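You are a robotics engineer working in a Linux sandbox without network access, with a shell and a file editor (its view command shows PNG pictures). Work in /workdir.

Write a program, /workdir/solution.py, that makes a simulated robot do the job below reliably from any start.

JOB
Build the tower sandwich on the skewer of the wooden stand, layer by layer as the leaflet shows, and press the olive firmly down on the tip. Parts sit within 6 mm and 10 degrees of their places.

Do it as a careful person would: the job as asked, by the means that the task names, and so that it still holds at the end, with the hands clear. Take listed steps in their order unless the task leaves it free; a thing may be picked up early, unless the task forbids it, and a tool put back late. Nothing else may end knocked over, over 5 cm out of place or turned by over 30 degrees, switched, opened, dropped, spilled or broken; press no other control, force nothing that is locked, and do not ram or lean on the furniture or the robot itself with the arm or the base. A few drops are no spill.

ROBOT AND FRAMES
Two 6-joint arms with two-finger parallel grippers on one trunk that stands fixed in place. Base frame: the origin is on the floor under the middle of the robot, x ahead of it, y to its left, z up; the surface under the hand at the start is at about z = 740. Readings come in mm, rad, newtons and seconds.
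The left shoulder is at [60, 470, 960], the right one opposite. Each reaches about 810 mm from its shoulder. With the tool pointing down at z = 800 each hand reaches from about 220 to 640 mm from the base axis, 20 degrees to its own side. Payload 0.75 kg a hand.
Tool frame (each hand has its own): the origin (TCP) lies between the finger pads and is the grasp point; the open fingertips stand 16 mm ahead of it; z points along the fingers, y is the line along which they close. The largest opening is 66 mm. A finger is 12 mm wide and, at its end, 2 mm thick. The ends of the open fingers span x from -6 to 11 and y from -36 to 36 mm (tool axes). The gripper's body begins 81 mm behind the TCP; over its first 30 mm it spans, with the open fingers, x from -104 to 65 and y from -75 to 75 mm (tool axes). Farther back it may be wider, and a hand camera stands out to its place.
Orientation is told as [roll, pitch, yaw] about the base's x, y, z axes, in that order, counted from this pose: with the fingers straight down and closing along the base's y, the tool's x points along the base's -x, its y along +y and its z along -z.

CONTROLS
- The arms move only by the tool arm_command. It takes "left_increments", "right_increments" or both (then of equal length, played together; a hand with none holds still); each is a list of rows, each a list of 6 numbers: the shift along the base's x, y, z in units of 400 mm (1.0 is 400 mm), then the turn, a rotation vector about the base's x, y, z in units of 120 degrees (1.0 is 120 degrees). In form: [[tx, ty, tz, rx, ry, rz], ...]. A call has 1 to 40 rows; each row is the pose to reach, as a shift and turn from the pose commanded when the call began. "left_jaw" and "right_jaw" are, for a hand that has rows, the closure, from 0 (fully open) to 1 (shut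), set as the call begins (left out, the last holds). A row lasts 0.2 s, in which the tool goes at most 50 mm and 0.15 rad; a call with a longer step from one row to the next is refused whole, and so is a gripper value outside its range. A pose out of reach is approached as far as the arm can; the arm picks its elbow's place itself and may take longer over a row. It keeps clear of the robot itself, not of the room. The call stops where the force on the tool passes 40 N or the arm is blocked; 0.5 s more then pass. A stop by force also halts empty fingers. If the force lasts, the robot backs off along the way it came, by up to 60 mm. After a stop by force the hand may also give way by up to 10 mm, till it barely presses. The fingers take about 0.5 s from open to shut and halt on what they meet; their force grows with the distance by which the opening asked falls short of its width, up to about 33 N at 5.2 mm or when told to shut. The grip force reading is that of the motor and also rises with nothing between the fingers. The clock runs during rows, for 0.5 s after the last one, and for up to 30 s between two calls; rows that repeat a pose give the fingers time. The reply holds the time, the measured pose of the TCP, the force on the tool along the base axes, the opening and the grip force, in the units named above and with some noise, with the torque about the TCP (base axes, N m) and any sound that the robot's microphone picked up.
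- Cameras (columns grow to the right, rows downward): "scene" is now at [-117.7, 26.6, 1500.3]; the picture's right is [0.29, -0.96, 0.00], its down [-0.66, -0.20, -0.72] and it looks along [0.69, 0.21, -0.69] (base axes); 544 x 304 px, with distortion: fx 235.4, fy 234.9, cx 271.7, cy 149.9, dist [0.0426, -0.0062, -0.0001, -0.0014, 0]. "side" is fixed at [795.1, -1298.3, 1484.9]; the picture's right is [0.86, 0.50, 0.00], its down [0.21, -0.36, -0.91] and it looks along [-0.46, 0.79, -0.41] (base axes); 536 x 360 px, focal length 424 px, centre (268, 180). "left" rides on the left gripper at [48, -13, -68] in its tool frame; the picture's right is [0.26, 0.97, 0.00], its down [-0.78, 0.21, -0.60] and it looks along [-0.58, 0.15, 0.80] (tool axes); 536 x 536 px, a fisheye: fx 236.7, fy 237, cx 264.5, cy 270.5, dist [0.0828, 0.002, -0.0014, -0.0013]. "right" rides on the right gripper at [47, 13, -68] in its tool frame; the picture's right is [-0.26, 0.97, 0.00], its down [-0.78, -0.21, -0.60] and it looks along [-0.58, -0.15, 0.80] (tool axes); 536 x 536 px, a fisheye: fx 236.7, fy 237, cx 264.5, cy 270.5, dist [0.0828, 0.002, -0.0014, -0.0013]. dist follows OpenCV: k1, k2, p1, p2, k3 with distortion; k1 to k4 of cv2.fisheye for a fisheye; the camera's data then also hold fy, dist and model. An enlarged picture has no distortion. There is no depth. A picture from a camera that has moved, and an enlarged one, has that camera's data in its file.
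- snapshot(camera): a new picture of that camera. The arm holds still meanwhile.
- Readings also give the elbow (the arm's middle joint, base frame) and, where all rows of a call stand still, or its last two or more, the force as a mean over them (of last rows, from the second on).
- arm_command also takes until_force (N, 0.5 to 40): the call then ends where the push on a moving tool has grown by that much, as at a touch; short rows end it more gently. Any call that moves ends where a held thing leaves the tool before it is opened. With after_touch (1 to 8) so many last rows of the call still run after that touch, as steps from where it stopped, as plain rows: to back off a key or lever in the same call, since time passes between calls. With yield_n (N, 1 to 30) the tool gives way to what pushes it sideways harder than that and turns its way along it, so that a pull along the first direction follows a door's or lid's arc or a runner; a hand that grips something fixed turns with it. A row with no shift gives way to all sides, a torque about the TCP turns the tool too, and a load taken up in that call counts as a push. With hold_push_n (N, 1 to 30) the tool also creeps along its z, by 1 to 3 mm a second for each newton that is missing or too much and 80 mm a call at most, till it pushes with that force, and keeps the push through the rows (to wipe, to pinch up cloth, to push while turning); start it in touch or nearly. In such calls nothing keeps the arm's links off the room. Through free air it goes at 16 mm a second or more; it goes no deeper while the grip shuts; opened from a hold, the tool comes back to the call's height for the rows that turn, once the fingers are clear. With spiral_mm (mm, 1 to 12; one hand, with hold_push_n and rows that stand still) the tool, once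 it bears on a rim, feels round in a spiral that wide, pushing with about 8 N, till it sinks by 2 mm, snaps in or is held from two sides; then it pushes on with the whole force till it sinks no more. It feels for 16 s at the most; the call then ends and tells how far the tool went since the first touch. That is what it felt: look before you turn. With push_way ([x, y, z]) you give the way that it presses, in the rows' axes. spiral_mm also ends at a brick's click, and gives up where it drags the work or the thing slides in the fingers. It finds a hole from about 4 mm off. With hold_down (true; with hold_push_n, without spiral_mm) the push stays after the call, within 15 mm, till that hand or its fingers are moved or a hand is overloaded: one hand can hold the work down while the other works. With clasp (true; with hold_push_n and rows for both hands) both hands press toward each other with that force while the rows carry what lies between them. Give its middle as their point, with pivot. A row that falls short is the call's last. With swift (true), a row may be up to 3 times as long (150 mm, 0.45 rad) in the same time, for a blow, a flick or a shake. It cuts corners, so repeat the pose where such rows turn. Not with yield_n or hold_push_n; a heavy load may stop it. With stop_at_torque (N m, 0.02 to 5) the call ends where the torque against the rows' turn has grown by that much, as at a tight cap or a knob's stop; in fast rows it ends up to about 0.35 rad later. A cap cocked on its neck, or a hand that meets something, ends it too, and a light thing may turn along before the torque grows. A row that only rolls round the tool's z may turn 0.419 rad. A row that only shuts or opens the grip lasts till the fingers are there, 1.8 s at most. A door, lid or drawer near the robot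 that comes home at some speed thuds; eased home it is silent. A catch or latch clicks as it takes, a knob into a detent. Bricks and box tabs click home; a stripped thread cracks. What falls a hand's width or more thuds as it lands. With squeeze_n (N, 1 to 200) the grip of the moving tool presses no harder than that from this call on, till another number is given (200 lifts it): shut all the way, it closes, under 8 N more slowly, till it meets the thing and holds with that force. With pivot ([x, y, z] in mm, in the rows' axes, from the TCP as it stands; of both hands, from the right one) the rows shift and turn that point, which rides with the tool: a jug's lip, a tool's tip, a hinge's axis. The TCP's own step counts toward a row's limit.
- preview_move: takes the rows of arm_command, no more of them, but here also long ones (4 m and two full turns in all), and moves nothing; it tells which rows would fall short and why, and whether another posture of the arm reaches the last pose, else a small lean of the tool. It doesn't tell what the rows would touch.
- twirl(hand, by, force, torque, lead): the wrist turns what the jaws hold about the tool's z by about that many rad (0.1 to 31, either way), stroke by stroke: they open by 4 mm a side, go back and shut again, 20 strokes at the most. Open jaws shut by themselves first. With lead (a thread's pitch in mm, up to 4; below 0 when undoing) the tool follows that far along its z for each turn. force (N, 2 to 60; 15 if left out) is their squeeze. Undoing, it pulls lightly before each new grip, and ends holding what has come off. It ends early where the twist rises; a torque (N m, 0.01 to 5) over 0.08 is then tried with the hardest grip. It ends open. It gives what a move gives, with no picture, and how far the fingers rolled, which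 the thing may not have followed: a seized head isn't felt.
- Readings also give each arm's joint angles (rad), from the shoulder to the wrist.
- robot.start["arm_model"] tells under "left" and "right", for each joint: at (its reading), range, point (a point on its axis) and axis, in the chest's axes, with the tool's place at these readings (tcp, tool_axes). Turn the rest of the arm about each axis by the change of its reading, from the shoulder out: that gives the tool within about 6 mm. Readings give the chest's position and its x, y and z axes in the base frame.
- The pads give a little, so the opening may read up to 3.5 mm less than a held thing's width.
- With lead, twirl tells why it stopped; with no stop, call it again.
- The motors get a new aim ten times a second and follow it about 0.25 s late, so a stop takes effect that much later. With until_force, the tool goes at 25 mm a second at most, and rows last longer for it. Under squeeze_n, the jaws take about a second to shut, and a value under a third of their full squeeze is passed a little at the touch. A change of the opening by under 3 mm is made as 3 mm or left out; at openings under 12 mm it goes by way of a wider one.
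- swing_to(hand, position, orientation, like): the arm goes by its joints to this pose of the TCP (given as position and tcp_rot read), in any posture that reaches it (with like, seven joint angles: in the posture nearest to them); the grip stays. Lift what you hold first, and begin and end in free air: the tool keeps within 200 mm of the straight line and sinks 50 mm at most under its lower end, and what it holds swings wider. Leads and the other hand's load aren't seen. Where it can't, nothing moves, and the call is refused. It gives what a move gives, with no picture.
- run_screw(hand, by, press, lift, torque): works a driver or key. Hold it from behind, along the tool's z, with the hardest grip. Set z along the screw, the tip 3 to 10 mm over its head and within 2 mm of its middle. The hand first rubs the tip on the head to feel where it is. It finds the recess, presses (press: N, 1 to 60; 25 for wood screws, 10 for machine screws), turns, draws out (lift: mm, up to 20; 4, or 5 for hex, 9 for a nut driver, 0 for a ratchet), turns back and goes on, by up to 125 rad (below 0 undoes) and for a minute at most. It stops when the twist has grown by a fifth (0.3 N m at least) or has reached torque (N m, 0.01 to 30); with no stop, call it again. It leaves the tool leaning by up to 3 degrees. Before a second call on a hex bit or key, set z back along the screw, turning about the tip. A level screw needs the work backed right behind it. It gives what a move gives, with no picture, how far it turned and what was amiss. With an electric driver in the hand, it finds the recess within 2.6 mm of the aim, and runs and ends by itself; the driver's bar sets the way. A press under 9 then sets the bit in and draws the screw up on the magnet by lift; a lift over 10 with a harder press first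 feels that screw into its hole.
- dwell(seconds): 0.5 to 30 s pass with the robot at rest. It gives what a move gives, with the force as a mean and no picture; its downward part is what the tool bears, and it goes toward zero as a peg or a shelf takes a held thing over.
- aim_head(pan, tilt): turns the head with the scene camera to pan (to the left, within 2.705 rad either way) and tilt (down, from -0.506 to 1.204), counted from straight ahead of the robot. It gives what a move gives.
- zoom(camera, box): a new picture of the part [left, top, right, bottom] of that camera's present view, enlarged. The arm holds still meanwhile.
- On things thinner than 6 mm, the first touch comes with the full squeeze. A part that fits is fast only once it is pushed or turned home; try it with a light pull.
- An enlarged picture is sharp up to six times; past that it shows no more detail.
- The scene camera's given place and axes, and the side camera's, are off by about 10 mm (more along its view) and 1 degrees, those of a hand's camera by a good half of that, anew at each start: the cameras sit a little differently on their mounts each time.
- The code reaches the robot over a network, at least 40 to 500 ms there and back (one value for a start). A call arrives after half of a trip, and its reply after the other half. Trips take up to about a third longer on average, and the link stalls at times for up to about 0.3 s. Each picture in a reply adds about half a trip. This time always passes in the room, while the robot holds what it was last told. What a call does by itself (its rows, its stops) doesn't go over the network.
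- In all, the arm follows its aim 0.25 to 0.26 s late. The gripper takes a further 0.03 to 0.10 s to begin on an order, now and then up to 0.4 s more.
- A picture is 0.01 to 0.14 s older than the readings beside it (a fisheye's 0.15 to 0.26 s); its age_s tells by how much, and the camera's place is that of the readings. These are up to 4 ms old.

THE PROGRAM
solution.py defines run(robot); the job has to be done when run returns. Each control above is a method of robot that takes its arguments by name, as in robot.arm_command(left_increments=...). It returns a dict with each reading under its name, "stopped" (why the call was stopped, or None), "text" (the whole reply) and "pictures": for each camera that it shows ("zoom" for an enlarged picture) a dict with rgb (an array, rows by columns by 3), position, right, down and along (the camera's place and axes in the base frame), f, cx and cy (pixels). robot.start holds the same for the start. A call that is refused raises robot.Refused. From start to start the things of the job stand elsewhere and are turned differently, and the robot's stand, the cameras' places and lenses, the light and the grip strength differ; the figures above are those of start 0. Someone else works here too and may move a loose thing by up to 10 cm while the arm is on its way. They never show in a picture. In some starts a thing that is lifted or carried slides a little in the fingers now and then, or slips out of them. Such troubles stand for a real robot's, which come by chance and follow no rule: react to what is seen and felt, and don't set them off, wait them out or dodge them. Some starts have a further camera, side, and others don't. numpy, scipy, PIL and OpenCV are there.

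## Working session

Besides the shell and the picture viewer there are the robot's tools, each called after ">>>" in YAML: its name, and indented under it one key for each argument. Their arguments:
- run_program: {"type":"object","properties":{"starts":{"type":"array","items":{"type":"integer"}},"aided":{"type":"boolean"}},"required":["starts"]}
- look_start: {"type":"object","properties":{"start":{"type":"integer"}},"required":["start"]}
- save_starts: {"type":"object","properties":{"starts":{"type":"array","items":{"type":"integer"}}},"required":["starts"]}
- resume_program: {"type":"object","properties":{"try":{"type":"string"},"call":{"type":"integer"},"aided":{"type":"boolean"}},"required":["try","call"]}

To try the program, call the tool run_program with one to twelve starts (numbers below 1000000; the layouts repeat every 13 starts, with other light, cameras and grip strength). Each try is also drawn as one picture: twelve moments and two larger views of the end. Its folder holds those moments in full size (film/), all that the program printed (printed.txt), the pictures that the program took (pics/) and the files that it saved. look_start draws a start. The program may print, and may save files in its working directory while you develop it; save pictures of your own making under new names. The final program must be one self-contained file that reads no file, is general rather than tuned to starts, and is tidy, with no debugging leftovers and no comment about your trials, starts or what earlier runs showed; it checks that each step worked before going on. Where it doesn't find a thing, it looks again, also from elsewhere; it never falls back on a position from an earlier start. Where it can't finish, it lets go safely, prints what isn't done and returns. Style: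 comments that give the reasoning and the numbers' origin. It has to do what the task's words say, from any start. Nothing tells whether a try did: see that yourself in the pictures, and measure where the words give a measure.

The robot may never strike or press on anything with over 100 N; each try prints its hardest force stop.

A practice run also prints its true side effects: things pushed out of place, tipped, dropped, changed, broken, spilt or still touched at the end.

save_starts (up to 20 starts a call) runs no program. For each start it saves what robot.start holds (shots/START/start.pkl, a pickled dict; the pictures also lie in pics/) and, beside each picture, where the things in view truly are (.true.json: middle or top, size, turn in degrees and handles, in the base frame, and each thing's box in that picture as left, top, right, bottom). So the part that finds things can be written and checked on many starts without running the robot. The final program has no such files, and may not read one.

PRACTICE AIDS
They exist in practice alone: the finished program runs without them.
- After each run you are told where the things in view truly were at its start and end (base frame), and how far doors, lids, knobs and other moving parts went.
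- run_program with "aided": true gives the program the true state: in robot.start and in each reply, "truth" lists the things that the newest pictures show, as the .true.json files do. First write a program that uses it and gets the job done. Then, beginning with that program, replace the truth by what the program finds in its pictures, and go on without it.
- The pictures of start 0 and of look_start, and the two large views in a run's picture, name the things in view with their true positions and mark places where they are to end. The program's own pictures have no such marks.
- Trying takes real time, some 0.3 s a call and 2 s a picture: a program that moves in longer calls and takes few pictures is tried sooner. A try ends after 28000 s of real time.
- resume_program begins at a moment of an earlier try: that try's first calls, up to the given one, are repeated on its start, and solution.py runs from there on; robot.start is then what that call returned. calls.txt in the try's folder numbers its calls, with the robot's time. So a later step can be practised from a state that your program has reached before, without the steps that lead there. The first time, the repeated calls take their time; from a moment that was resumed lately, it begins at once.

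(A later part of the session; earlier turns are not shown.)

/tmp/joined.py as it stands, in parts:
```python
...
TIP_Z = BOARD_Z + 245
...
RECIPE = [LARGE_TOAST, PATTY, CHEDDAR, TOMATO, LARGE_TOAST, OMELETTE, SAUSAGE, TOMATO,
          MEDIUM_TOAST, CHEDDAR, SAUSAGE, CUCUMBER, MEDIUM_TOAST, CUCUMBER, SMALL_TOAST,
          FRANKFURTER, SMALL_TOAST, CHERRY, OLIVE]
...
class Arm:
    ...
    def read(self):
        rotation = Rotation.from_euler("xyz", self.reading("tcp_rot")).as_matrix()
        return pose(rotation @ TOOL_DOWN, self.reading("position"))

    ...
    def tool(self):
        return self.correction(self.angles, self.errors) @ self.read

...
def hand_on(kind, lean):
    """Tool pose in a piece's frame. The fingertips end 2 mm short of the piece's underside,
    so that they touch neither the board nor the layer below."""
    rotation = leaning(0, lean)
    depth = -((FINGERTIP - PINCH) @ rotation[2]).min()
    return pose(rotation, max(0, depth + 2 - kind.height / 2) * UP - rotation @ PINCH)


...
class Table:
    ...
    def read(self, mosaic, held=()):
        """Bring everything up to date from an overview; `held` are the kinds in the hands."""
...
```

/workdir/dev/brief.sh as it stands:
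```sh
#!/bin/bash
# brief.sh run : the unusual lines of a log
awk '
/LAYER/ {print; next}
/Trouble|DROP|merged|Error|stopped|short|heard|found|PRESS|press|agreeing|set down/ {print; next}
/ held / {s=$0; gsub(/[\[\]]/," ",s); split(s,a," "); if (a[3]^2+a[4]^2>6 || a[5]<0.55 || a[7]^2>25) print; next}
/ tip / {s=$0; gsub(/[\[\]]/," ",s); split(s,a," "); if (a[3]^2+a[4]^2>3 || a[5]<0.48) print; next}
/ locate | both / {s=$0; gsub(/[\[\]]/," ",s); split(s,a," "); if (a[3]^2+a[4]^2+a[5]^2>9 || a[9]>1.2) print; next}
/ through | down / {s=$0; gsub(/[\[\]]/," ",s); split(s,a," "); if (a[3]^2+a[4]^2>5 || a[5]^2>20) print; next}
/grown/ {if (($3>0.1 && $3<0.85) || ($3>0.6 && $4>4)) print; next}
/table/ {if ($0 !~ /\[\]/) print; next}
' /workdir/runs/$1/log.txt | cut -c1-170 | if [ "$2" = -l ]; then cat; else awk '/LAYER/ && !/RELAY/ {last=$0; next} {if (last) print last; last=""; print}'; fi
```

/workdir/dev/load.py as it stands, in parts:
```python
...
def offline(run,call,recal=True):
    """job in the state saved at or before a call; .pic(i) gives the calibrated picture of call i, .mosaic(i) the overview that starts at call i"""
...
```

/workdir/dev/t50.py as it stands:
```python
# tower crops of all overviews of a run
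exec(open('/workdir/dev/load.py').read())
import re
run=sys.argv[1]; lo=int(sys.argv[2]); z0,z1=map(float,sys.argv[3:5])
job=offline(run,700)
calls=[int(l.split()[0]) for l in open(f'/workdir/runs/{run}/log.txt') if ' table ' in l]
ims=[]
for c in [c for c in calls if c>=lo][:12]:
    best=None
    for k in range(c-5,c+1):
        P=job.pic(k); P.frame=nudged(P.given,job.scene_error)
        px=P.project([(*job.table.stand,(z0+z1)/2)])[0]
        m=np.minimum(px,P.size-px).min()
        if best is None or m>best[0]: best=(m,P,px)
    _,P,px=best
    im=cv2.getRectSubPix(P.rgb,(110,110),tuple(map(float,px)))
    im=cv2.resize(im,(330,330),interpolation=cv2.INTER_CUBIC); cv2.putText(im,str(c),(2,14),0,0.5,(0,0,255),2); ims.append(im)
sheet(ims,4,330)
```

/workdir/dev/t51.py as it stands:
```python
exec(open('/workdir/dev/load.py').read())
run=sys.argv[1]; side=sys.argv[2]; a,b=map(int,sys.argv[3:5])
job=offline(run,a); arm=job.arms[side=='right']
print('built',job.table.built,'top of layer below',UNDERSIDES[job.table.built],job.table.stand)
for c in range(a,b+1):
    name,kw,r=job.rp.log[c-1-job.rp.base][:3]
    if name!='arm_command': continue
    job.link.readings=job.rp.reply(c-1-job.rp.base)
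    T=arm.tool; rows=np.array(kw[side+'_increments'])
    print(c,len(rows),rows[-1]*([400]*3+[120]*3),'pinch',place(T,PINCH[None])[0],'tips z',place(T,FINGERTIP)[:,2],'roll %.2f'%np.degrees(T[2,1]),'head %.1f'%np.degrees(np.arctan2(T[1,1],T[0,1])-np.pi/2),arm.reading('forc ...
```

>>> run_program:
  starts: [308,309,310,311,312,313,315]

```text
start 308: the program ran to its end; ended at 1730 s after 956 calls; force stops 0; side effects: none; picture: runs/027_start308/film.png
truly, at the start (base frame, mm): wooden skewer stand middle [500.0, 140.0, 874.0], turned -90.0 degrees; large toast square middle [642.0, 382.0, 758.0], turned 165.0 degrees; chicken patty middle [610.0, 295.0, 758.0], turned -84.0 degrees; cheddar square middle [469.0, -292.0, 756.0], turned 165.0 degrees; tomato round middle [626.0, -144.0, 756.0], turned 5.0 degrees; large toast square middle [633.0, 516.0, 758.0], turned -121.0 degrees; omelette square middle [515.0, 295.0, 757.0], turned -91.0 degrees; sausage round middle [682.0, -266.0, 752.0], turned 20.0 degrees; tomato round middle [598.0, -269.0, 756.0], turned 79.0 degrees; medium toast square middle [473.0, 386.0, 758.0], turned -117.0 degrees; cheddar square middle [623.0, 130.0, 756.0], turned -63.0 degrees; sausage round middle [515.0, -110.0, 757.0], turned -86.0 degrees; cucumber round middle [509.0, -194.0, 756.0], turned 128.0 degrees; medium toast square middle [523.0, 536.0, 758.0], turned 60.0 degrees; cucumber round middle [418.0, -138.0, 756.0], turned -82.0 degrees; small toast square middle [403.0, 280.0, 758.0], turned -84.0 degrees
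truly, at the end (base frame, mm): wooden skewer stand middle [500.0, 140.0, 874.0], turned -90.0 degrees; large toast square middle [499.0, 141.0, 821.0], turned 89.0 degrees; chicken patty middle [499.0, 141.0, 791.0], turned -98.0 degrees; cheddar square middle [501.0, 140.0, 874.0], turned -90.0 degrees; tomato round middle [499.0, 141.0, 853.0], turned 82.0 degrees; large toast square middle [500.0, 140.0, 778.0], turned -180.0 degrees; omelette square middle [500.0, 140.0, 833.0], turned -1.0 degrees; sausage round middle [499.0, 141.0, 883.0], turned 121.0 degrees; tomato round middle [499.0, 142.0, 811.0], turned -178.0 degrees; medium toast square middle [499.0, 140.0, 904.0], turned 0.0 degrees; cheddar square middle [500.0, 141.0, 802.0], turned 0.0 degrees; sausage round middle [499.0, 142.0, 843.0], turned -91.0 degrees; cucumber round middle [499.0, 140.0, 914.0], turned -124.0 degrees; medium toast square middle [501.0, 141.0, 863.0], turned 90.0 degrees; cucumber round middle [501.0, 141.0, 893.0], turned -17.0 degrees; small toast square middle [498.0, 140.0, 925.0], turned 1.0 degrees
All layers are on the skewer, and the olive has snapped home.
real 1527 s {'arm_command': 1138, 'aim_head': 1, 'dwell': 1, 'snapshot': 77, 'zoom': 215} cpu 93 MB 418

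start 309: the program ran to its end; ended at 1439 s after 833 calls; force stops 0; side effects: none; picture: runs/027_start309/film.png
truly, at the start (base frame, mm): wooden skewer stand middle [450.0, 190.0, 874.0], turned -90.0 degrees; large toast square middle [581.0, 437.0, 758.0], turned -18.0 degrees; chicken patty middle [544.0, 316.0, 758.0], turned 111.0 degrees; cheddar square middle [440.0, -224.0, 756.0], turned -8.0 degrees; tomato round middle [630.0, -88.0, 753.0], turned -75.0 degrees; large toast square middle [536.0, 575.0, 758.0], turned 160.0 degrees; omelette square middle [423.0, 328.0, 757.0], turned 85.0 degrees; sausage round middle [635.0, -171.0, 752.0], turned -97.0 degrees; tomato round middle [537.0, -111.0, 756.0], turned -111.0 degrees; medium toast square middle [301.0, 583.0, 758.0], turned -31.0 degrees; cheddar square middle [586.0, 16.0, 756.0], turned -169.0 degrees; sausage round middle [465.0, -60.0, 757.0], turned -86.0 degrees; cucumber round middle [321.0, -201.0, 756.0], turned 136.0 degrees; medium toast square middle [448.0, 574.0, 758.0], turned -10.0 degrees; cucumber round middle [438.0, -116.0, 756.0], turned -3.0 degrees; small toast square middle [294.0, 499.0, 756.0], turned -48.0 degrees
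truly, at the end (base frame, mm): wooden skewer stand middle [450.0, 190.0, 874.0], turned -90.0 degrees; large toast square middle [450.0, 190.0, 821.0], turned -180.0 degrees; chicken patty middle [449.0, 190.0, 791.0], turned 160.0 degrees; cheddar square middle [450.0, 191.0, 802.0], turned -91.0 degrees; tomato round middle [450.0, 191.0, 853.0], turned -98.0 degrees; large toast square middle [449.0, 191.0, 778.0], turned 180.0 degrees; omelette square middle [450.0, 192.0, 833.0], turned 0.0 degrees; sausage round middle [451.0, 192.0, 883.0], turned -117.0 degrees; tomato round middle [451.0, 192.0, 811.0], turned -112.0 degrees; medium toast square middle [449.0, 191.0, 863.0], turned 0.0 degrees; cheddar square middle [449.0, 190.0, 874.0], turned 90.0 degrees; sausage round middle [450.0, 191.0, 843.0], turned -56.0 degrees; cucumber round middle [449.0, 190.0, 914.0], turned -165.0 degrees; medium toast square middle [449.0, 190.0, 904.0], turned 0.0 degrees; cucumber round middle [451.0, 191.0, 893.0], turned 43.0 degrees; small toast square middle [450.0, 190.0, 953.0], turned 0.0 degrees
All layers are on the skewer, and the olive has snapped home.
real 1265 s {'arm_command': 899, 'aim_head': 1, 'dwell': 1, 'snapshot': 70, 'zoom': 191} cpu 101 MB 388

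start 310: the program ran to its end; ended at 1195 s after 750 calls; force stops 0; side effects: none; picture: runs/027_start310/film.png
truly, at the start (base frame, mm): wooden skewer stand middle [404.0, 54.0, 874.0], turned 2.0 degrees; large toast square middle [560.0, 340.0, 758.0], turned -90.0 degrees; chicken patty middle [567.0, 202.0, 758.0], turned 5.0 degrees; cheddar square middle [292.0, -96.0, 753.0], turned -99.0 degrees; tomato round middle [599.0, -317.0, 756.0], turned 106.0 degrees; large toast square middle [582.0, 459.0, 758.0], turned 52.0 degrees; omelette square middle [465.0, 245.0, 757.0], turned -91.0 degrees; sausage round middle [488.0, -230.0, 757.0], turned 149.0 degrees; tomato round middle [408.0, -297.0, 756.0], turned 92.0 degrees; medium toast square middle [381.0, 317.0, 758.0], turned 42.0 degrees; cheddar square middle [666.0, -209.0, 744.0], turned -169.0 degrees; sausage round middle [558.0, -195.0, 757.0], turned -81.0 degrees; cucumber round middle [339.0, -240.0, 756.0], turned 53.0 degrees; medium toast square middle [353.0, 509.0, 758.0], turned 5.0 degrees; cucumber round middle [375.0, -160.0, 756.0], turned -86.0 degrees; small toast square middle [313.0, 189.0, 758.0], turned -62.0 degrees
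truly, at the end (base frame, mm): wooden skewer stand middle [404.0, 54.0, 874.0], turned 2.0 degrees; large toast square middle [402.0, 53.0, 821.0], turned -88.0 degrees; chicken patty middle [402.0, 55.0, 791.0], turned -7.0 degrees; cheddar square middle [404.0, 53.0, 802.0], turned -180.0 degrees; tomato round middle [403.0, 52.0, 853.0], turned 156.0 degrees; large toast square middle [404.0, 55.0, 778.0], turned 91.0 degrees; omelette square middle [403.0, 54.0, 833.0], turned -89.0 degrees; sausage round middle [404.0, 54.0, 843.0], turned -139.0 degrees; tomato round middle [402.0, 54.0, 811.0], turned -29.0 degrees; medium toast square middle [403.0, 53.0, 904.0], turned 1.0 degrees; cheddar square middle [403.0, 54.0, 874.0], turned -90.0 degrees; sausage round middle [404.0, 53.0, 883.0], turned -38.0 degrees; cucumber round middle [404.0, 53.0, 893.0], turned -75.0 degrees; medium toast square middle [402.0, 54.0, 863.0], turned 91.0 degrees; cucumber round middle [403.0, 52.0, 914.0], turned 148.0 degrees; small toast square middle [404.0, 52.0, 953.0], turned 91.0 degrees
All layers are on the skewer, and the olive has snapped home.
real 1162 s {'arm_command': 859, 'aim_head': 0, 'dwell': 0, 'snapshot': 69, 'zoom': 156} cpu 76 MB 390

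start 311: the program ran to its end; ended at 1288 s after 739 calls; force stops 0; side effects: none; picture: runs/027_start311/film.png
truly, at the start (base frame, mm): wooden skewer stand middle [470.0, 19.0, 874.0], turned 9.0 degrees; large toast square middle [758.0, 320.0, 746.0], turned 49.0 degrees; chicken patty middle [640.0, 191.0, 758.0], turned 99.0 degrees; cheddar square middle [477.0, -126.0, 756.0], turned 103.0 degrees; tomato round middle [540.0, -359.0, 756.0], turned -136.0 degrees; large toast square middle [657.0, 431.0, 758.0], turned -119.0 degrees; omelette square middle [529.0, 178.0, 757.0], turned -58.0 degrees; sausage round middle [463.0, -362.0, 757.0], turned -148.0 degrees; tomato round middle [610.0, -210.0, 756.0], turned -91.0 degrees; medium toast square middle [446.0, 278.0, 758.0], turned -97.0 degrees; cheddar square middle [645.0, 70.0, 756.0], turned -180.0 degrees; sausage round middle [680.0, -300.0, 753.0], turned -53.0 degrees; cucumber round middle [534.0, -230.0, 756.0], turned 123.0 degrees; medium toast square middle [513.0, 469.0, 758.0], turned 114.0 degrees; cucumber round middle [399.0, -222.0, 756.0], turned 70.0 degrees; small toast square middle [369.0, 332.0, 758.0], turned 129.0 degrees
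truly, at the end (base frame, mm): wooden skewer stand middle [470.0, 19.0, 874.0], turned 9.0 degrees; large toast square middle [468.0, 19.0, 821.0], turned 7.0 degrees; chicken patty middle [468.0, 18.0, 791.0], turned 56.0 degrees; cheddar square middle [471.0, 19.0, 802.0], turned 100.0 degrees; tomato round middle [469.0, 19.0, 811.0], turned -35.0 degrees; large toast square middle [470.0, 17.0, 778.0], turned 98.0 degrees; omelette square middle [470.0, 18.0, 833.0], turned -172.0 degrees; sausage round middle [471.0, 19.0, 843.0], turned -104.0 degrees; tomato round middle [468.0, 18.0, 853.0], turned -1.0 degrees; medium toast square middle [468.0, 19.0, 863.0], turned -81.0 degrees; cheddar square middle [468.0, 18.0, 874.0], turned 98.0 degrees; sausage round middle [470.0, 20.0, 883.0], turned -33.0 degrees; cucumber round middle [468.0, 19.0, 914.0], turned 160.0 degrees; medium toast square middle [469.0, 20.0, 904.0], turned 97.0 degrees; cucumber round middle [469.0, 18.0, 893.0], turned 170.0 degrees; small toast square middle [470.0, 20.0, 953.0], turned -83.0 degrees
All layers are on the skewer, and the olive has snapped home.
real 1173 s {'arm_command': 834, 'aim_head': 1, 'dwell': 0, 'snapshot': 71, 'zoom': 189} cpu 76 MB 394

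start 312: the program ran to its end; ended at 1883 s after 937 calls; force stops 0; side effects: none; picture: runs/027_start312/film.png
truly, at the start (base frame, mm): wooden skewer stand middle [515.0, 106.0, 874.0], turned 87.0 degrees; large toast square middle [628.0, 313.0, 758.0], turned -92.0 degrees; chicken patty middle [645.0, 197.0, 758.0], turned 87.0 degrees; cheddar square middle [351.0, -79.0, 756.0], turned 150.0 degrees; tomato round middle [644.0, -289.0, 756.0], turned -111.0 degrees; large toast square middle [674.0, 440.0, 757.0], turned -151.0 degrees; omelette square middle [502.0, 242.0, 757.0], turned 10.0 degrees; sausage round middle [457.0, -296.0, 757.0], turned 160.0 degrees; tomato round middle [683.0, -191.0, 752.0], turned 71.0 degrees; medium toast square middle [367.0, 288.0, 758.0], turned 124.0 degrees; cheddar square middle [629.0, -116.0, 756.0], turned -83.0 degrees; sausage round middle [514.0, -190.0, 757.0], turned -2.0 degrees; cucumber round middle [392.0, -231.0, 756.0], turned 80.0 degrees; medium toast square middle [522.0, 479.0, 758.0], turned -121.0 degrees; cucumber round middle [390.0, -165.0, 756.0], turned 51.0 degrees; small toast square middle [364.0, 208.0, 758.0], turned 119.0 degrees
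truly, at the end (base frame, mm): wooden skewer stand middle [515.0, 106.0, 874.0], turned 87.0 degrees; large toast square middle [514.0, 108.0, 821.0], turned -3.0 degrees; chicken patty middle [515.0, 106.0, 791.0], turned 138.0 degrees; cheddar square middle [516.0, 106.0, 802.0], turned -93.0 degrees; tomato round middle [514.0, 107.0, 811.0], turned -71.0 degrees; large toast square middle [514.0, 106.0, 778.0], turned 176.0 degrees; omelette square middle [514.0, 107.0, 833.0], turned -3.0 degrees; sausage round middle [514.0, 106.0, 883.0], turned -160.0 degrees; tomato round middle [515.0, 107.0, 853.0], turned 71.0 degrees; medium toast square middle [513.0, 106.0, 863.0], turned 177.0 degrees; cheddar square middle [514.0, 106.0, 874.0], turned -93.0 degrees; sausage round middle [513.0, 107.0, 843.0], turned 39.0 degrees; cucumber round middle [515.0, 106.0, 914.0], turned 166.0 degrees; medium toast square middle [514.0, 107.0, 904.0], turned 86.0 degrees; cucumber round middle [515.0, 106.0, 893.0], turned 120.0 degrees; small toast square middle [516.0, 107.0, 953.0], turned 177.0 degrees
Layer 1: the olive can't be gripped as planned.
Layer 1: the left arm finds no free way.
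Layer 4: the right arm stopped in row 15 (right hand): the held thing left the tool; the commanded pose is now the measured one.
All layers are on the skewer, and the olive has snapped home.
real 1573 s {'arm_command': 1119, 'aim_head': 1, 'dwell': 1, 'snapshot': 84, 'zoom': 271} cpu 96 MB 429

start 313: the program ran to its end; ended at 1372 s after 740 calls; force stops 0; side effects: none; picture: runs/027_start313/film.png
truly, at the start (base frame, mm): wooden skewer stand middle [384.0, 118.0, 874.0], turned -81.0 degrees; large toast square middle [672.0, 383.0, 746.0], turned 153.0 degrees; chicken patty middle [573.0, 295.0, 758.0], turned 19.0 degrees; cheddar square middle [377.0, -94.0, 756.0], turned 174.0 degrees; tomato round middle [588.0, -286.0, 756.0], turned 63.0 degrees; large toast square middle [582.0, 508.0, 758.0], turned -30.0 degrees; omelette square middle [465.0, 245.0, 757.0], turned -91.0 degrees; sausage round middle [497.0, -244.0, 757.0], turned 85.0 degrees; tomato round middle [541.0, -163.0, 756.0], turned -103.0 degrees; medium toast square middle [449.0, 336.0, 758.0], turned -108.0 degrees; cheddar square middle [575.0, 133.0, 756.0], turned -136.0 degrees; sausage round middle [429.0, -257.0, 757.0], turned 173.0 degrees; cucumber round middle [335.0, -239.0, 756.0], turned -141.0 degrees; medium toast square middle [445.0, 519.0, 758.0], turned 51.0 degrees; cucumber round middle [335.0, -166.0, 756.0], turned 122.0 degrees; small toast square middle [296.0, 421.0, 757.0], turned -126.0 degrees
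truly, at the end (base frame, mm): wooden skewer stand middle [384.0, 118.0, 874.0], turned -81.0 degrees; large toast square middle [384.0, 118.0, 821.0], turned -173.0 degrees; chicken patty middle [385.0, 119.0, 791.0], turned -30.0 degrees; cheddar square middle [383.0, 118.0, 874.0], turned -172.0 degrees; tomato round middle [385.0, 119.0, 811.0], turned 141.0 degrees; large toast square middle [384.0, 117.0, 778.0], turned -83.0 degrees; omelette square middle [384.0, 119.0, 833.0], turned -83.0 degrees; sausage round middle [384.0, 118.0, 883.0], turned -152.0 degrees; tomato round middle [385.0, 118.0, 853.0], turned -18.0 degrees; medium toast square middle [383.0, 119.0, 904.0], turned -83.0 degrees; cheddar square middle [385.0, 119.0, 802.0], turned -82.0 degrees; sausage round middle [384.0, 117.0, 843.0], turned 150.0 degrees; cucumber round middle [383.0, 118.0, 893.0], turned 130.0 degrees; medium toast square middle [385.0, 117.0, 863.0], turned -174.0 degrees; cucumber round middle [383.0, 117.0, 914.0], turned -8.0 degrees; small toast square middle [384.0, 118.0, 953.0], turned 8.0 degrees
All layers are on the skewer, and the olive has snapped home.
real 1233 s {'arm_command': 882, 'aim_head': 1, 'dwell': 1, 'snapshot': 71, 'zoom': 200} cpu 76 MB 393

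start 315: the program ran to its end; ended at 1302 s after 792 calls; force stops 0; side effects: none; picture: runs/027_start315/film.png
truly, at the start (base frame, mm): wooden skewer stand middle [450.0, 90.0, 874.0], turned -90.0 degrees; large toast square middle [577.0, 337.0, 758.0], turned 77.0 degrees; chicken patty middle [538.0, 217.0, 758.0], turned 110.0 degrees; cheddar square middle [417.0, -122.0, 756.0], turned 20.0 degrees; tomato round middle [627.0, -171.0, 754.0], turned 88.0 degrees; large toast square middle [507.0, 513.0, 758.0], turned -66.0 degrees; omelette square middle [392.0, 294.0, 757.0], turned 59.0 degrees; sausage round middle [454.0, -263.0, 757.0], turned -123.0 degrees; tomato round middle [554.0, -218.0, 756.0], turned 115.0 degrees; medium toast square middle [306.0, 376.0, 758.0], turned -171.0 degrees; cheddar square middle [542.0, -80.0, 756.0], turned 158.0 degrees; sausage round middle [322.0, -225.0, 757.0], turned 102.0 degrees; cucumber round middle [374.0, -305.0, 756.0], turned 81.0 degrees; medium toast square middle [475.0, 351.0, 758.0], turned -28.0 degrees; cucumber round middle [387.0, -240.0, 756.0], turned -82.0 degrees; small toast square middle [336.0, 115.0, 758.0], turned 12.0 degrees
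truly, at the end (base frame, mm): wooden skewer stand middle [450.0, 90.0, 874.0], turned -90.0 degrees; large toast square middle [450.0, 90.0, 821.0], turned -89.0 degrees; chicken patty middle [449.0, 91.0, 791.0], turned 82.0 degrees; cheddar square middle [449.0, 89.0, 874.0], turned -87.0 degrees; tomato round middle [449.0, 89.0, 853.0], turned 160.0 degrees; large toast square middle [449.0, 91.0, 778.0], turned 0.0 degrees; omelette square middle [449.0, 90.0, 833.0], turned -180.0 degrees; sausage round middle [450.0, 91.0, 843.0], turned 153.0 degrees; tomato round middle [449.0, 91.0, 811.0], turned 68.0 degrees; medium toast square middle [448.0, 89.0, 904.0], turned -2.0 degrees; cheddar square middle [448.0, 91.0, 802.0], turned 0.0 degrees; sausage round middle [449.0, 90.0, 883.0], turned -161.0 degrees; cucumber round middle [449.0, 88.0, 893.0], turned 71.0 degrees; medium toast square middle [450.0, 89.0, 863.0], turned 4.0 degrees; cucumber round middle [448.0, 89.0, 914.0], turned 5.0 degrees; small toast square middle [449.0, 90.0, 953.0], turned 90.0 degrees
All layers are on the skewer, and the olive has snapped home.
real 1210 s {'arm_command': 893, 'aim_head': 0, 'dwell': 0, 'snapshot': 66, 'zoom': 165} cpu 81 MB 397
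```

```bash
cd /workdir; python3 dev/stats.py 027; dev/brief.sh 027_start312 | head -70; sed -n '/LAYER 9 /,/LAYER 12/p' runs/027_start315/log.txt | cut -c1-150; python3 dev/t50.py 027_start315 420 860 880
```

```text
027_start308 agree [79, 58, 169, 128] loc off 3.45@878 misfit 0.74@723 grip 1.84@383 held 0.55@729 slid 4.09@318 tip 0.51@857 0.85@857 thru 2.15@503 down 2.13@299 2.40@743 grown 0.88 0.5 press 11 16 relays 8
027_start309 agree [74, 48, 141, 98] loc off 4.14@697 misfit 1.24@697 grip 1.83@583 held 0.52@741 slid 4.97@501 tip 0.55@764 1.10@325 thru 1.40@243 down 1.72@160 2.03@160 grown 0.91 0.4 press 7 13 relays 4
027_start310 agree [73, 54, 170, 137] loc off 2.70@704 misfit 0.89@546 grip 1.54@579 held 0.56@282 slid 1.63@646 tip 0.49@585 1.14@615 thru 2.39@558 down 1.65@592 2.50@592 grown 0.90 0.8 press 9 13 relays 0
027_start311 agree [79, 65, 173, 138] loc off 2.70@685 misfit 0.69@483 grip 1.73@425 held 0.60@283 slid 9.41@428 tip 0.44@695 0.89@549 thru 1.85@342 down 1.81@469 2.32@560 grown 0.92 1.1 press 12 14 relays 0
027_start312 agree [60, 44, 142, 96] loc off 3.97@143 misfit 0.86@651 grip 4.15@463 held 0.45@526 slid 2.06@774 tip 0.44@897 0.60@195 thru 1.74@268 down 1.17@532 2.10@326 grown 0.93 1.8 press 7 11 relays 8
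        143 <run_path>.Trouble: the olive can't be gripped as planned < advance:2018 take:1834
        159 <run_path>.Trouble: the left arm finds no free way < advance:2020 set_down:1898 travel:959 route:950
        295   [arm_command stopped: stopped in row 15 (right hand): the held thing left the tool; the commanded pose is now the measured one]
        295 <run_path>.Trouble: the right arm stopped in row 15 (right hand): the held thing left the tool; the commanded pose is now the measured one < adva
027_start313 agree [72, 60, 152, 136] loc off 2.75@690 misfit 0.96@547 grip 1.54@237 held 0.43@406 slid 4.49@271 tip 0.47@176 1.03@641 thru 1.01@673 down 1.35@187 2.18@476 grown 0.89 1.5 press 11 18 relays 0
027_start315 agree [69, 53, 151, 115] loc off 1.86@739 misfit 0.84@530 grip 1.54@144 held 0.57@270 slid 2.04@717 tip 0.39@715 2.07@265 thru 2.15@512 down 1.53@160 2.17@339 grown 0.87 0.7 press 11 16 relays 2
  71 agreeing 60 44
 132 agreeing 142 96
 139 LAYER 1 olive at (618, 28, 765) tilt 0.00 left lean -0.7 cost 11.1 heading 121 RELAY
 143   locate [ 0.81 -3.89 -0.  ] [-0.  0.  1.] 0.12
 143     both [ 0.81 -3.86  0.  ] [-0. -0.  1.] 0.72
 143 <run_path>.Trouble: the olive can't be gripped as planned < advance:2018 take:1834
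 153   found olive at (617, 24, 765) tilt 0.00
 153 LAYER 1 olive at (617, 24, 765) tilt 0.00 left lean 0.82 cost 14.8 heading -63 RELAY
 159   set down at [394.8 125.  765.5] 0
 159 <run_path>.Trouble: the left arm finds no free way < advance:2020 set_down:1898 travel:959 route:950
 169   set down at [394.8 125.  765.5] 0
 183   found olive at (394, 126, 765) tilt 0.00
 253 LAYER 3 cheddar at (345, -79, 756) tilt 0.00 left lean -0.66 cost 3.6 heading 61 
 268   through [-0.82  1.53  5.47]
 285 LAYER 4 tomato at (637, -291, 756) tilt 0.00 right lean -0.7 cost 6.0 heading 159 RELAY
 294   set down at [394.8 -25.  756.5] 170
 295   [arm_command stopped: stopped in row 15 (right hand): the held thing left the tool; the commanded pose is now the measured one]
 295 <run_path>.Trouble: the right arm stopped in row 15 (right hand): the held thing left the tool; the commanded pose is now the measured one < advance:2020 set_down:18
 304   found tomato at (443, -47, 757) tilt 0.00
 374 LAYER 6 omelette at (499, 241, 758) tilt 0.00 left lean -0.75 cost 0.4 heading 100 
 403 LAYER 7 sausage at (508, -192, 757) tilt 0.00 right lean -0.7 cost 6.0 heading 146 RELAY
 409   set down at [394.8 -25.  757. ] 170
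 423   found sausage at (394, -26, 757) tilt 0.00
 423 LAYER 7 sausage at (394, -26, 757) tilt 0.00 left lean -0.75 cost 0.2 heading 159 
 455 LAYER 8 tomato at (677, -194, 752) tilt 0.31 right lean -0.8 cost 7.5 heading -172 RELAY
 465   set down at [394.8 -25.  756.5] 180
 481   found tomato at (396, -24, 757) tilt 0.00
 513 LAYER 9 medium toast at (364, 287, 758) tilt 0.00 left lean -0.75 cost 0.4 heading 33 
 524   held [ 1.65 -1.1 ] 0.46 swing 0.0 0.00 width 38.9 3.2
 526   held [-0.3 -0.2] 0.45 swing 0.0 0.00 width 38.9 2.9
 529   held [ 0.3 -0.2] 0.53 swing 0.0 0.00 width 38.9 3.0
 543 LAYER 10 cheddar at (623, -118, 756) tilt 0.00 right lean -0.7 cost 6.3 heading -175 RELAY
 550   set down at [394.8 -25.  756.5] 170
 565   found cheddar at (398, -25, 756) tilt 0.00
 565 LAYER 10 cheddar at (398, -25, 756) tilt 0.00 left lean -0.75 cost 0.4 heading 170 
 596 LAYER 11 sausage at (450, -297, 757) tilt 0.00 right lean -0.7 cost 6.0 heading 135 RELAY
 604   set down at [394.8 -25.  757. ] 170
 618   found sausage at (395, -24, 757) tilt 0.00
 649 LAYER 12 cucumber at (384, -166, 756) tilt 0.00 left lean -0.75 cost 1.3 heading 109 
 651   locate [-0.95 -0.15 -0.02] [-0.  0.  1.] 1.22
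 683 LAYER 13 medium toast at (521, 477, 758) tilt 0.00 left lean -0.7 cost 0.2 heading -122 
 712 LAYER 14 cucumber at (386, -231, 756) tilt 0.00 right lean -0.7 cost 6.0 heading 92 RELAY
 718   set down at [394.8 -25.  756.5] 170
 732   found cucumber at (395, -26, 756) tilt 0.00
 887 LAYER 19 olive at (394, 126, 765) tilt 0.00 left lean -0.7 cost 0.0 heading -167 
 897   tip [ 0.05 -0.25] 0.44 heading -180 cost 0.0
 902   through [-0.76 -0.08  5.31]
 916 PRESS left 185 -0.07
 920   press [0.01 0.39 3.4 ] [0.34, -1.46, 4.87]
 921   press [-0.21  0.44 -0.34] [-4.51, 4.87, 2.17]
 922   press [ 0.17  0.05 -0.52] [0.14, -0.35, 5.77]
 923   press [ 0.33 -0.43 -0.72] [-7.44, 11.32, 2.96]
 924   press [ 0.67 -0.17 -0.99] [1.14, -2.01, 8.9]
 925   press [ 1.26 -0.37 -1.32] [0.22, -2.37, 11.02]
 926   [heard: snap]
 926   press [ 0.06  0.44 -2.23] [3.9, -1.76, 10.85]
 415 LAYER 9 medium toast at (472, 354, 758) tilt 0.00 left lean -0.75 cost 0.2 heading 62 
 417   locate [ 0.26  0.36 -0.03] [-0.  0.  1.] 0.47
 417     both [ 0.24  0.33 -0.04] [-0.  0.  1.] 0.28
 420   at grip [-1.01  0.19 -0.99 -0.07  0.19 -0.17]
 423   held [0.3 1. ] 0.61 swing 1.2 0.83 width 38.5 3.8
 425   tip [-0.25  0.35] 0.64 heading 90 cost 0.0
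 427   held [ 0.6 -0.5] 0.60 swing 0.0 0.00 width 38.5 3.2
 429   through [-1.1   0.04 -0.57]
 430   held [-0.3   0.25] 0.59 swing 0.0 0.00 width 38.5 4.3
 433   down [-0.79  0.42 -0.6 ] [-6.2, 3.5, 2.1] 38.5
 444   grown? 1.00 0.5 [35.38  0.51  0.84]
 444 table 9 [448.82  93.12] 90.2 10 []
 444 LAYER 10 cheddar at (417, -119, 756) tilt 0.00 right lean -0.7 cost 6.1 heading -70 RELAY
 446   locate [ 0.76 -0.73 -0.06] [-0.  0.  1.] 0.60
 446     both [ 0.71 -0.71 -0.08] [-0.  0.  1.] 0.44
 448   at grip [ 1.06  0.49  0.69  0.14 -0.33 -0.26]
 450   set down at [373.05 -25.   756.5 ] 160
 464   grown? 0.00 8.8 [33.29  0.52  0.83]
 464   found cheddar at (373, -26, 756) tilt 0.00
 464 table 9 [448.94  93.12] 90.2 10 []
 464 LAYER 10 cheddar at (373, -26, 756) tilt 0.00 left lean -0.75 cost 0.2 heading 161 
 467   locate [-0.51 -0.39 -0.04] [-0.  0.  1.] 0.99
 467     both [-0.28 -0.05 -0.04] [-0.  0.  1.] 0.56
 469   at grip [-0.26  0.62 -0.19 -0.02  0.22 -0.06]
 472   held [-0.9  0.4] 0.77 swing 0.3 0.82 width 36.8 4.5
 474   tip [-0.25 -0.55] 0.51 heading -180 cost 0.0
 476   held [ 0.15 -0.5 ] 0.72 swing 0.0 0.00 width 36.8 4.1
 480   through [-0.85 -0.37  1.57]
 481   held [-0.3   0.55] 0.72 swing 0.0 0.00 width 36.8 4.0
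 484   down [-0.56  0.9  -1.7 ] [-5.7, 9.7, 2.4] 36.8
 496   grown? 1.00 0.4 [34.54  0.72  1.01]
 496 table 10 [448.91  93.12] 90.2 9 []
 496 LAYER 11 sausage at (323, -223, 757) tilt 0.00 right lean -0.87 cost 0.7 heading 122 
 498   locate [-0.66 -0.38 -0.02] [-0.  0.  1.] 0.85
 498     both [-0.6  -0.35 -0.02] [-0.  0.  1.] 0.63
 500   at grip [ 0.32 -0.21  0.58 -0.15 -0.23  0.2 ]
 503   held [0.6 0.1] 0.70 swing 0.2 0.89 width 40.2 3.6
 505   tip [-0.1 -0.1] 0.59 heading -144 cost 0.0
 507   held [0.75 0.4 ] 0.69 swing -0.0 0.00 width 40.2 3.3
 512   through [ 0.06 -2.15 -1.05]
 513   held [-0.3  0.1] 0.72 swing -0.0 0.00 width 40.2 3.8
 516   down [ 0.24  0.19 -1.82] [-8.3, -16.4, 1.2] 40.2
 528   grown? 0.99 0.2 [10.24  0.36  0.92]
 528 table 11 [448.9   93.12] 90.2 8 []
 528 LAYER 12 cucumber at (376, -302, 756) tilt 0.00 right lean -0.87 cost 0.7 heading -99 
```

View /workdir/dev/out/m.png

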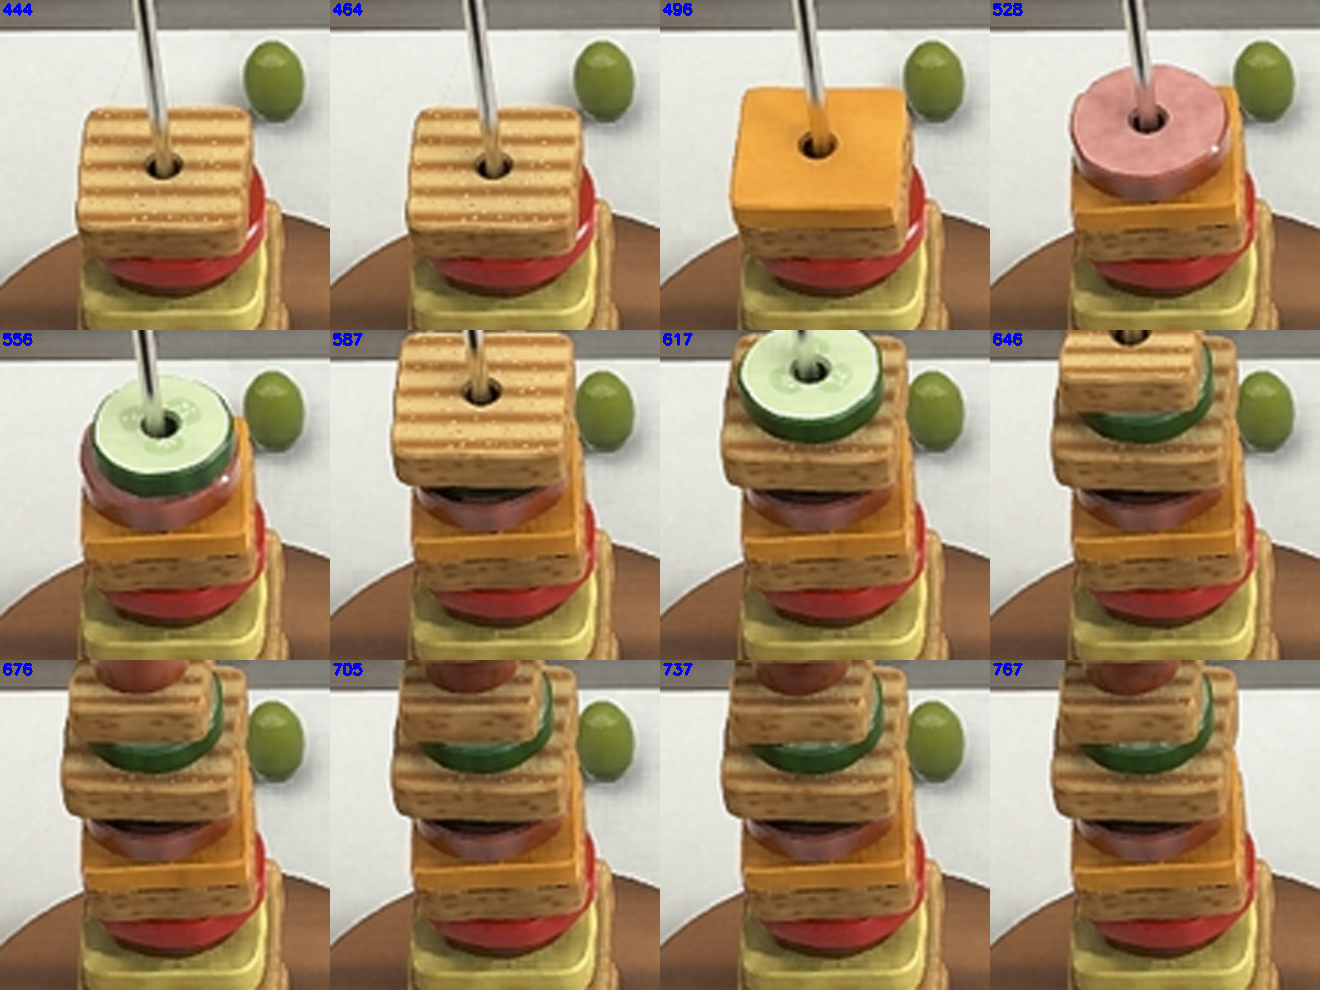

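```bash
cd /workdir; python3 dev/t51.py 027_start315 right 505 520; cat dev/rec.py | head -80; for r in 026_start301 026_start306 026_start303 027_start313 027_start310 027_start311; do sed -n '/LAYER 11 /,/LAYER 12/p' runs/$r/log.txt | grep -E 'LAYER 11|tip|down' | cut -c1-110; done
```

```text
built 9 top of layer below 869.0 [448.94  93.12]
506 6 [ 76.22  -4.29 -36.14  -2.9   -0.53  -0.31] pinch [ 449.43   93.72 1002.97] tips z [ 995.51 1002.82] roll 0.87 head -143.9 [-9.9, -17.7, -1.5] 40.2
508 5 [-3.26 -0.01 26.96  3.27 -1.92  0.22] pinch [ 450.28   97.11 1004.72] tips z [ 997.28 1004.78] roll 0.47 head -143.8 [12.8, 23.6, 0.8] 40.2
509 5 [ 0.95 -4.36  6.99  0.72  0.17 -0.44] pinch [ 449.53   95.75 1013.32] tips z [1005.9  1013.46] roll -0.16 head -144.1 [11.5, 23.1, 0.2] 40.2
510 4 [ 0.01 -1.56 -1.2  -0.4  -0.04  0.21] pinch [ 449.91   92.6  1011.74] tips z [1004.31 1011.83] roll 0.01 head -144.2 [10.9, 22.4, 2.3] 40.2
511 4 [ -1.3    5.47 -10.92  -0.55   0.22   0.47] pinch [ 448.72   94.55 1013.04] tips z [1005.62 1013.18] roll -0.20 head -143.9 [1.9, 4.4, -0.2] 40.2
512 8 [  2.77  -3.09 -26.84  -1.19   0.44  -0.43] pinch [449.59  92.02 995.08] tips z [987.65 995.2 ] roll 0.17 head -143.9 [3.8, 9.8, 3.5] 40.2
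514 6 [ -3.28   3.26 -48.26   0.09   0.17   0.31] pinch [448.08  92.36 956.86] tips z [949.44 957.05] roll -0.06 head -144.1 [0.9, 2.5, 5.1] 40.2
515 7 [  2.64  -0.3  -59.33  -0.38   0.47   0.08] pinch [448.9   91.95 897.47] tips z [890.05 897.62] roll -0.25 head -144.1 [0.1, 2.6, 4.8] 40.2
516 5 [-0.86  4.64 -2.61 -0.16 -0.06  0.12] pinch [449.47  94.21 889.56] tips z [882.13 889.63] roll 0.05 head -144.2 [-8.3, -16.4, 1.2] 40.2
517 2 [0. 0. 0. 0. 0. 0.] pinch [448.63  94.75 889.06] tips z [881.62 889.1 ] roll 0.03 head -144.0 [-4.7, -7.8, 2.4] 55.2
518 5 [-27.31 -20.61  46.87   1.22  -0.74  -0.05] pinch [422.24  75.64 913.58] tips z [906.13 913.56] roll 0.38 head -143.9 [8.5, 15.6, -4.4] 55.2
520 30 [ -25.8  -542.29  183.6    80.79   33.6  -138.24] pinch [ 397.78 -466.6  1117.82] tips z [1113.32 1111.69] roll -18.59 head 44.7 [11.5, 1.7, 4.2] 55.2


# ---- DEV recorder
import pickle, traceback, time, os
np.set_printoptions(precision=2, suppress=True, linewidth=200)
class Rec:
    def __init__(s, robot):
        s._r = robot; s.start = robot.start; s.Refused = robot.Refused; s.log = []; s.t = Counter(); s.states = []; s.base = 0
    def __getattr__(s, name):
        def f(**kw):
            t = time.time(); r = getattr(s._r, name)(**kw); s.t[name] += time.time() - t
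            c = {k: v for k, v in r.items()}
            if c.get("pictures"):
                c["pictures"] = {k: dict(v, rgb=cv2.imencode(".png", v["rgb"])[1]) for k, v in c["pictures"].items()}
            with open("rec.stream", "ab") as out: pickle.dump((name, kw, c), out)
            s.log.append(0)
            if r.get("stopped"): note("  [%s stopped: %s]" % (name, r["stopped"]))
            for k in r:
                if "out of reach" in k: note("  [short: %s]" % str(r[k])[:150])
            for l in r["text"].split("\n"):
                if "sound" in l or "hear" in l: note("  [%s]" % l)
            return r
        return f
def snap(job):
    t = job.table
    REC.states.append(dict(call=len(REC.log) + REC.base, scene=job.scene_error, arms=[(a.errors, a.lead, a.held and (a.held.kind.name, a.held.frame)) for a in job.arms],
        stand=t.stand, grain=t.grain, board=tuple(t.board), leaflet=[tuple(b) for b in t.leaflet], layers=t.built, pieces=[(p.kind.name, p.frame) for p in t.pieces], view=t.view and getattr(t.view, "call", None)))
    dump_state()
def dump_state():
    pickle.dump(dict(start=REC.start, states=REC.states, base=REC.base), open("state.pkl", "wb"))
def restore(job, st):
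    kinds = {k.name: k for k in RECIPE}; t = job.table
    job.scene_error = st["scene"]
    for a, (e, l, h) in zip(job.arms, st["arms"]): a.errors, a.lead, a.held = e if len(e) > 17 else np.r_[e[:10], 0, 0, e[10], 0, 0, e[11:]], l, h and Piece(kinds[h[0]], h[1])
    t.stand, t.grain, t.board, t.leaflet = st["stand"], st["grain"], Box(*st["board"]), [Box(*b) for b in st["leaflet"]]
    t.built = st["layers"]; t.pieces = [Piece(kinds[n], f) for n, f in st["pieces"]]
def read_rec(run):
    if os.path.exists("/workdir/runs/%s/rec.pkl" % run): return pickle.load(open("/workdir/runs/%s/rec.pkl" % run, "rb"))
    d = pickle.load(open("/workdir/runs/%s/state.pkl" % run, "rb")); d["log"] = []
    with open("/workdir/runs/%s/rec.stream" % run, "rb") as f:
        while True:
            try: d["log"].append(pickle.load(f))
            except Exception: return d
def resumed(robot, run, call):
    d = pickle.load(open("/workdir/runs/%s/state.pkl" % run, "rb")); now = robot.start
    robot.start = d["start"]; robot.base = call; job = Job(robot); job.link.readings = now
    st = [s for s in d["states"] if s["call"] <= call][-1]; restore(job, st)
    if st.get("view"):
        r = read_rec(st["view"][0]); i = st["view"][1] - r["base"] - 1
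        ps = [Picture(dict(v, rgb=cv2.imdecode(v["rgb"], 1)), job.link.tints["scene"]) for l in r["log"][i:i + 7] for v in l[2]["pictures"].values()]
        m = job.table.view = stitch(ps[0], ps[1:]); m.frame = nudged(m.given, job.scene_error); m.call = st["view"]
    return job
_run = run
def run(robot):
    global REC
    REC = r = Rec(robot); t = time.time(); dump_state()
    try: _run(r)
    except Exception: traceback.print_exc(file=__import__("sys").stdout)
    finally:
        dump_state()
        print("real %.0f s" % (time.time() - t), {k: round(v) for k, v in r.t.items()}, "cpu %.0f" % time.process_time(), "MB", __import__("resource").getrusage(0).ru_maxrss // 1024)
def note(*a):
    with open("log.txt", "a") as f: print("%4d" % (len(REC.log) + REC.base), *a, file=f)
def stamp(m): m.call = (os.path.basename(os.getcwd()), len(REC.log) + REC.base - 6)
def trace(): note(traceback.format_exc().strip().split("\n")[-1], "<", " ".join("%s:%d" % (f.name, f.lineno) for f in traceback.extract_tb(__import__("sys").exc_info()[2])[1:]))
 482 LAYER 11 sausage at (613, -307, 757) tilt 0.00 right lean -0.87 cost 0.7 heading -133 
 491   tip [ 0.2  -0.55] 0.59 heading -108 cost 0.0
 499   down [-0.62 -0.68 -1.29] [-12.2, -14.5, 1.8] 40.0
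 461 LAYER 11 sausage at (553, -322, 757) tilt 0.00 right lean -0.87 cost 0.7 heading -93 
 471   tip [ 0.2  -0.55] 0.67 heading -148 cost 0.0
 479   down [-0.34 -0.81 -1.48] [-8.7, -18.7, 3.5] 40.0
 452 LAYER 11 sausage at (437, -356, 757) tilt 0.00 right lean -0.75 cost 0.2 heading -53 
 462   tip [ 0.05 -0.55] 0.59 heading -160 cost 0.0
 471   down [-0.43 -0.76 -1.17] [-7.1, -13.8, 1.4] 40.1
 456 LAYER 11 sausage at (490, -246, 757) tilt 0.00 right lean -0.75 cost 0.3 heading 139 
 468   tip [ 0.2  -0.85] 0.52 heading -100 cost 0.1
 476   down [-0.01 -0.68 -2.18] [-4.4, -8.1, 3.0] 40.3
 451 LAYER 11 sausage at (563, -190, 757) tilt 0.00 right lean -0.75 cost 0.2 heading 157 
 460   tip [-0.4   0.05] 0.59 heading -160 cost 0.0
 468   down [ 0.38 -0.68  0.42] [0.3, 2.3, 3.2] 40.0
 450 LAYER 11 sausage at (680, -296, 752) tilt 0.38 right lean -0.75 cost 0.8 heading 179 
 460   tip [-0.55 -0.25] 0.57 heading -164 cost 0.0
 469   down [0.42 1.76 1.45] [-0.4, -3.3, -4.2] 40.0
```

```bash
cd /workdir; cat > dev/t52.py <<'EOF'
# heights of the held piece's underside over the tip, before and after the glide that follows the tip's sighting
exec(open('/workdir/dev/load.py').read())
import re
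kinds={k.name:k for k in RECIPE}; out=[]
for path in sorted(sum((glob.glob('/workdir/runs/'+a+'*') for a in sys.argv[1:]),[])):
    run=path.split('/')[-1]; job=offline(run,200)
    for l in open(path+'/log.txt'):
        m=re.match(r' *(\d+) LAYER (\d+) (.*) at \(.* (left|right) lean (\S+)',l)
        if m: layer,kind,side,lean=int(m[2]),kinds[m[3]],m[4],float(m[5])
        m=re.match(r' *(\d+)   tip',l)
        if m:
            c=int(m[1]); arm=job.arms[side=='right']; zs=[]
            for k in (c-1,c+1):
                job.link.readings=job.rp.log[k-1][2]
                zs.append((arm.tool@np.linalg.inv(hand_on(kind,lean)))[2,3]-kind.height/2-TIP_Z)
            out.append((zs[1],zs[0],run,c,layer,side,lean,job.rp.log[c][1][side+'_increments'][-1][2]*400))
    del job
out.sort()
a=np.array([o[:2] for o in out]); print(len(a)); print(np.percentile(a,[0,1,5,25,50,75,95,99,100],axis=0).T)
for o in out[:14]: print('%.1f %.1f %s %d L%d %s %.2f cmd %.1f'%o)
EOF
python3 dev/t52.py 025 026 027
```

```text
399
[[-3.6   1.78 13.04 17.02 18.97 21.17 25.31 34.12 39.15]
 [ 3.84  6.53 10.02 15.87 21.96 28.61 37.46 42.86 47.15]]
-3.6 34.4 025_start37 691 L18 right -0.70 cmd -40.5
-3.4 33.6 027_start315 505 L11 right -0.87 cmd -36.1
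-1.5 33.8 026_start301 644 L16 left -0.70 cmd -18.4
1.4 37.2 025_start41 634 L16 left -0.70 cmd -19.1
1.8 25.9 026_start302 601 L14 right -0.87 cmd -28.1
7.8 23.0 025_start206 680 L18 right -0.70 cmd -25.5
8.4 22.8 027_start310 554 L14 right -0.70 cmd -8.6
9.8 29.5 026_start303 335 L7 right -0.75 cmd -29.1
10.3 34.9 026_start303 712 L19 right -0.75 cmd -0.3
10.6 25.8 025_start37 382 L8 right -0.75 cmd -6.2
11.2 16.1 026_start303 462 L11 right -0.75 cmd 20.4
11.3 22.2 025_start206 340 L7 right -0.75 cmd 2.9
11.5 16.9 025_start30 482 L11 right -0.75 cmd 19.6
11.6 28.8 025_start49 359 L6 left -0.70 cmd -20.9
```

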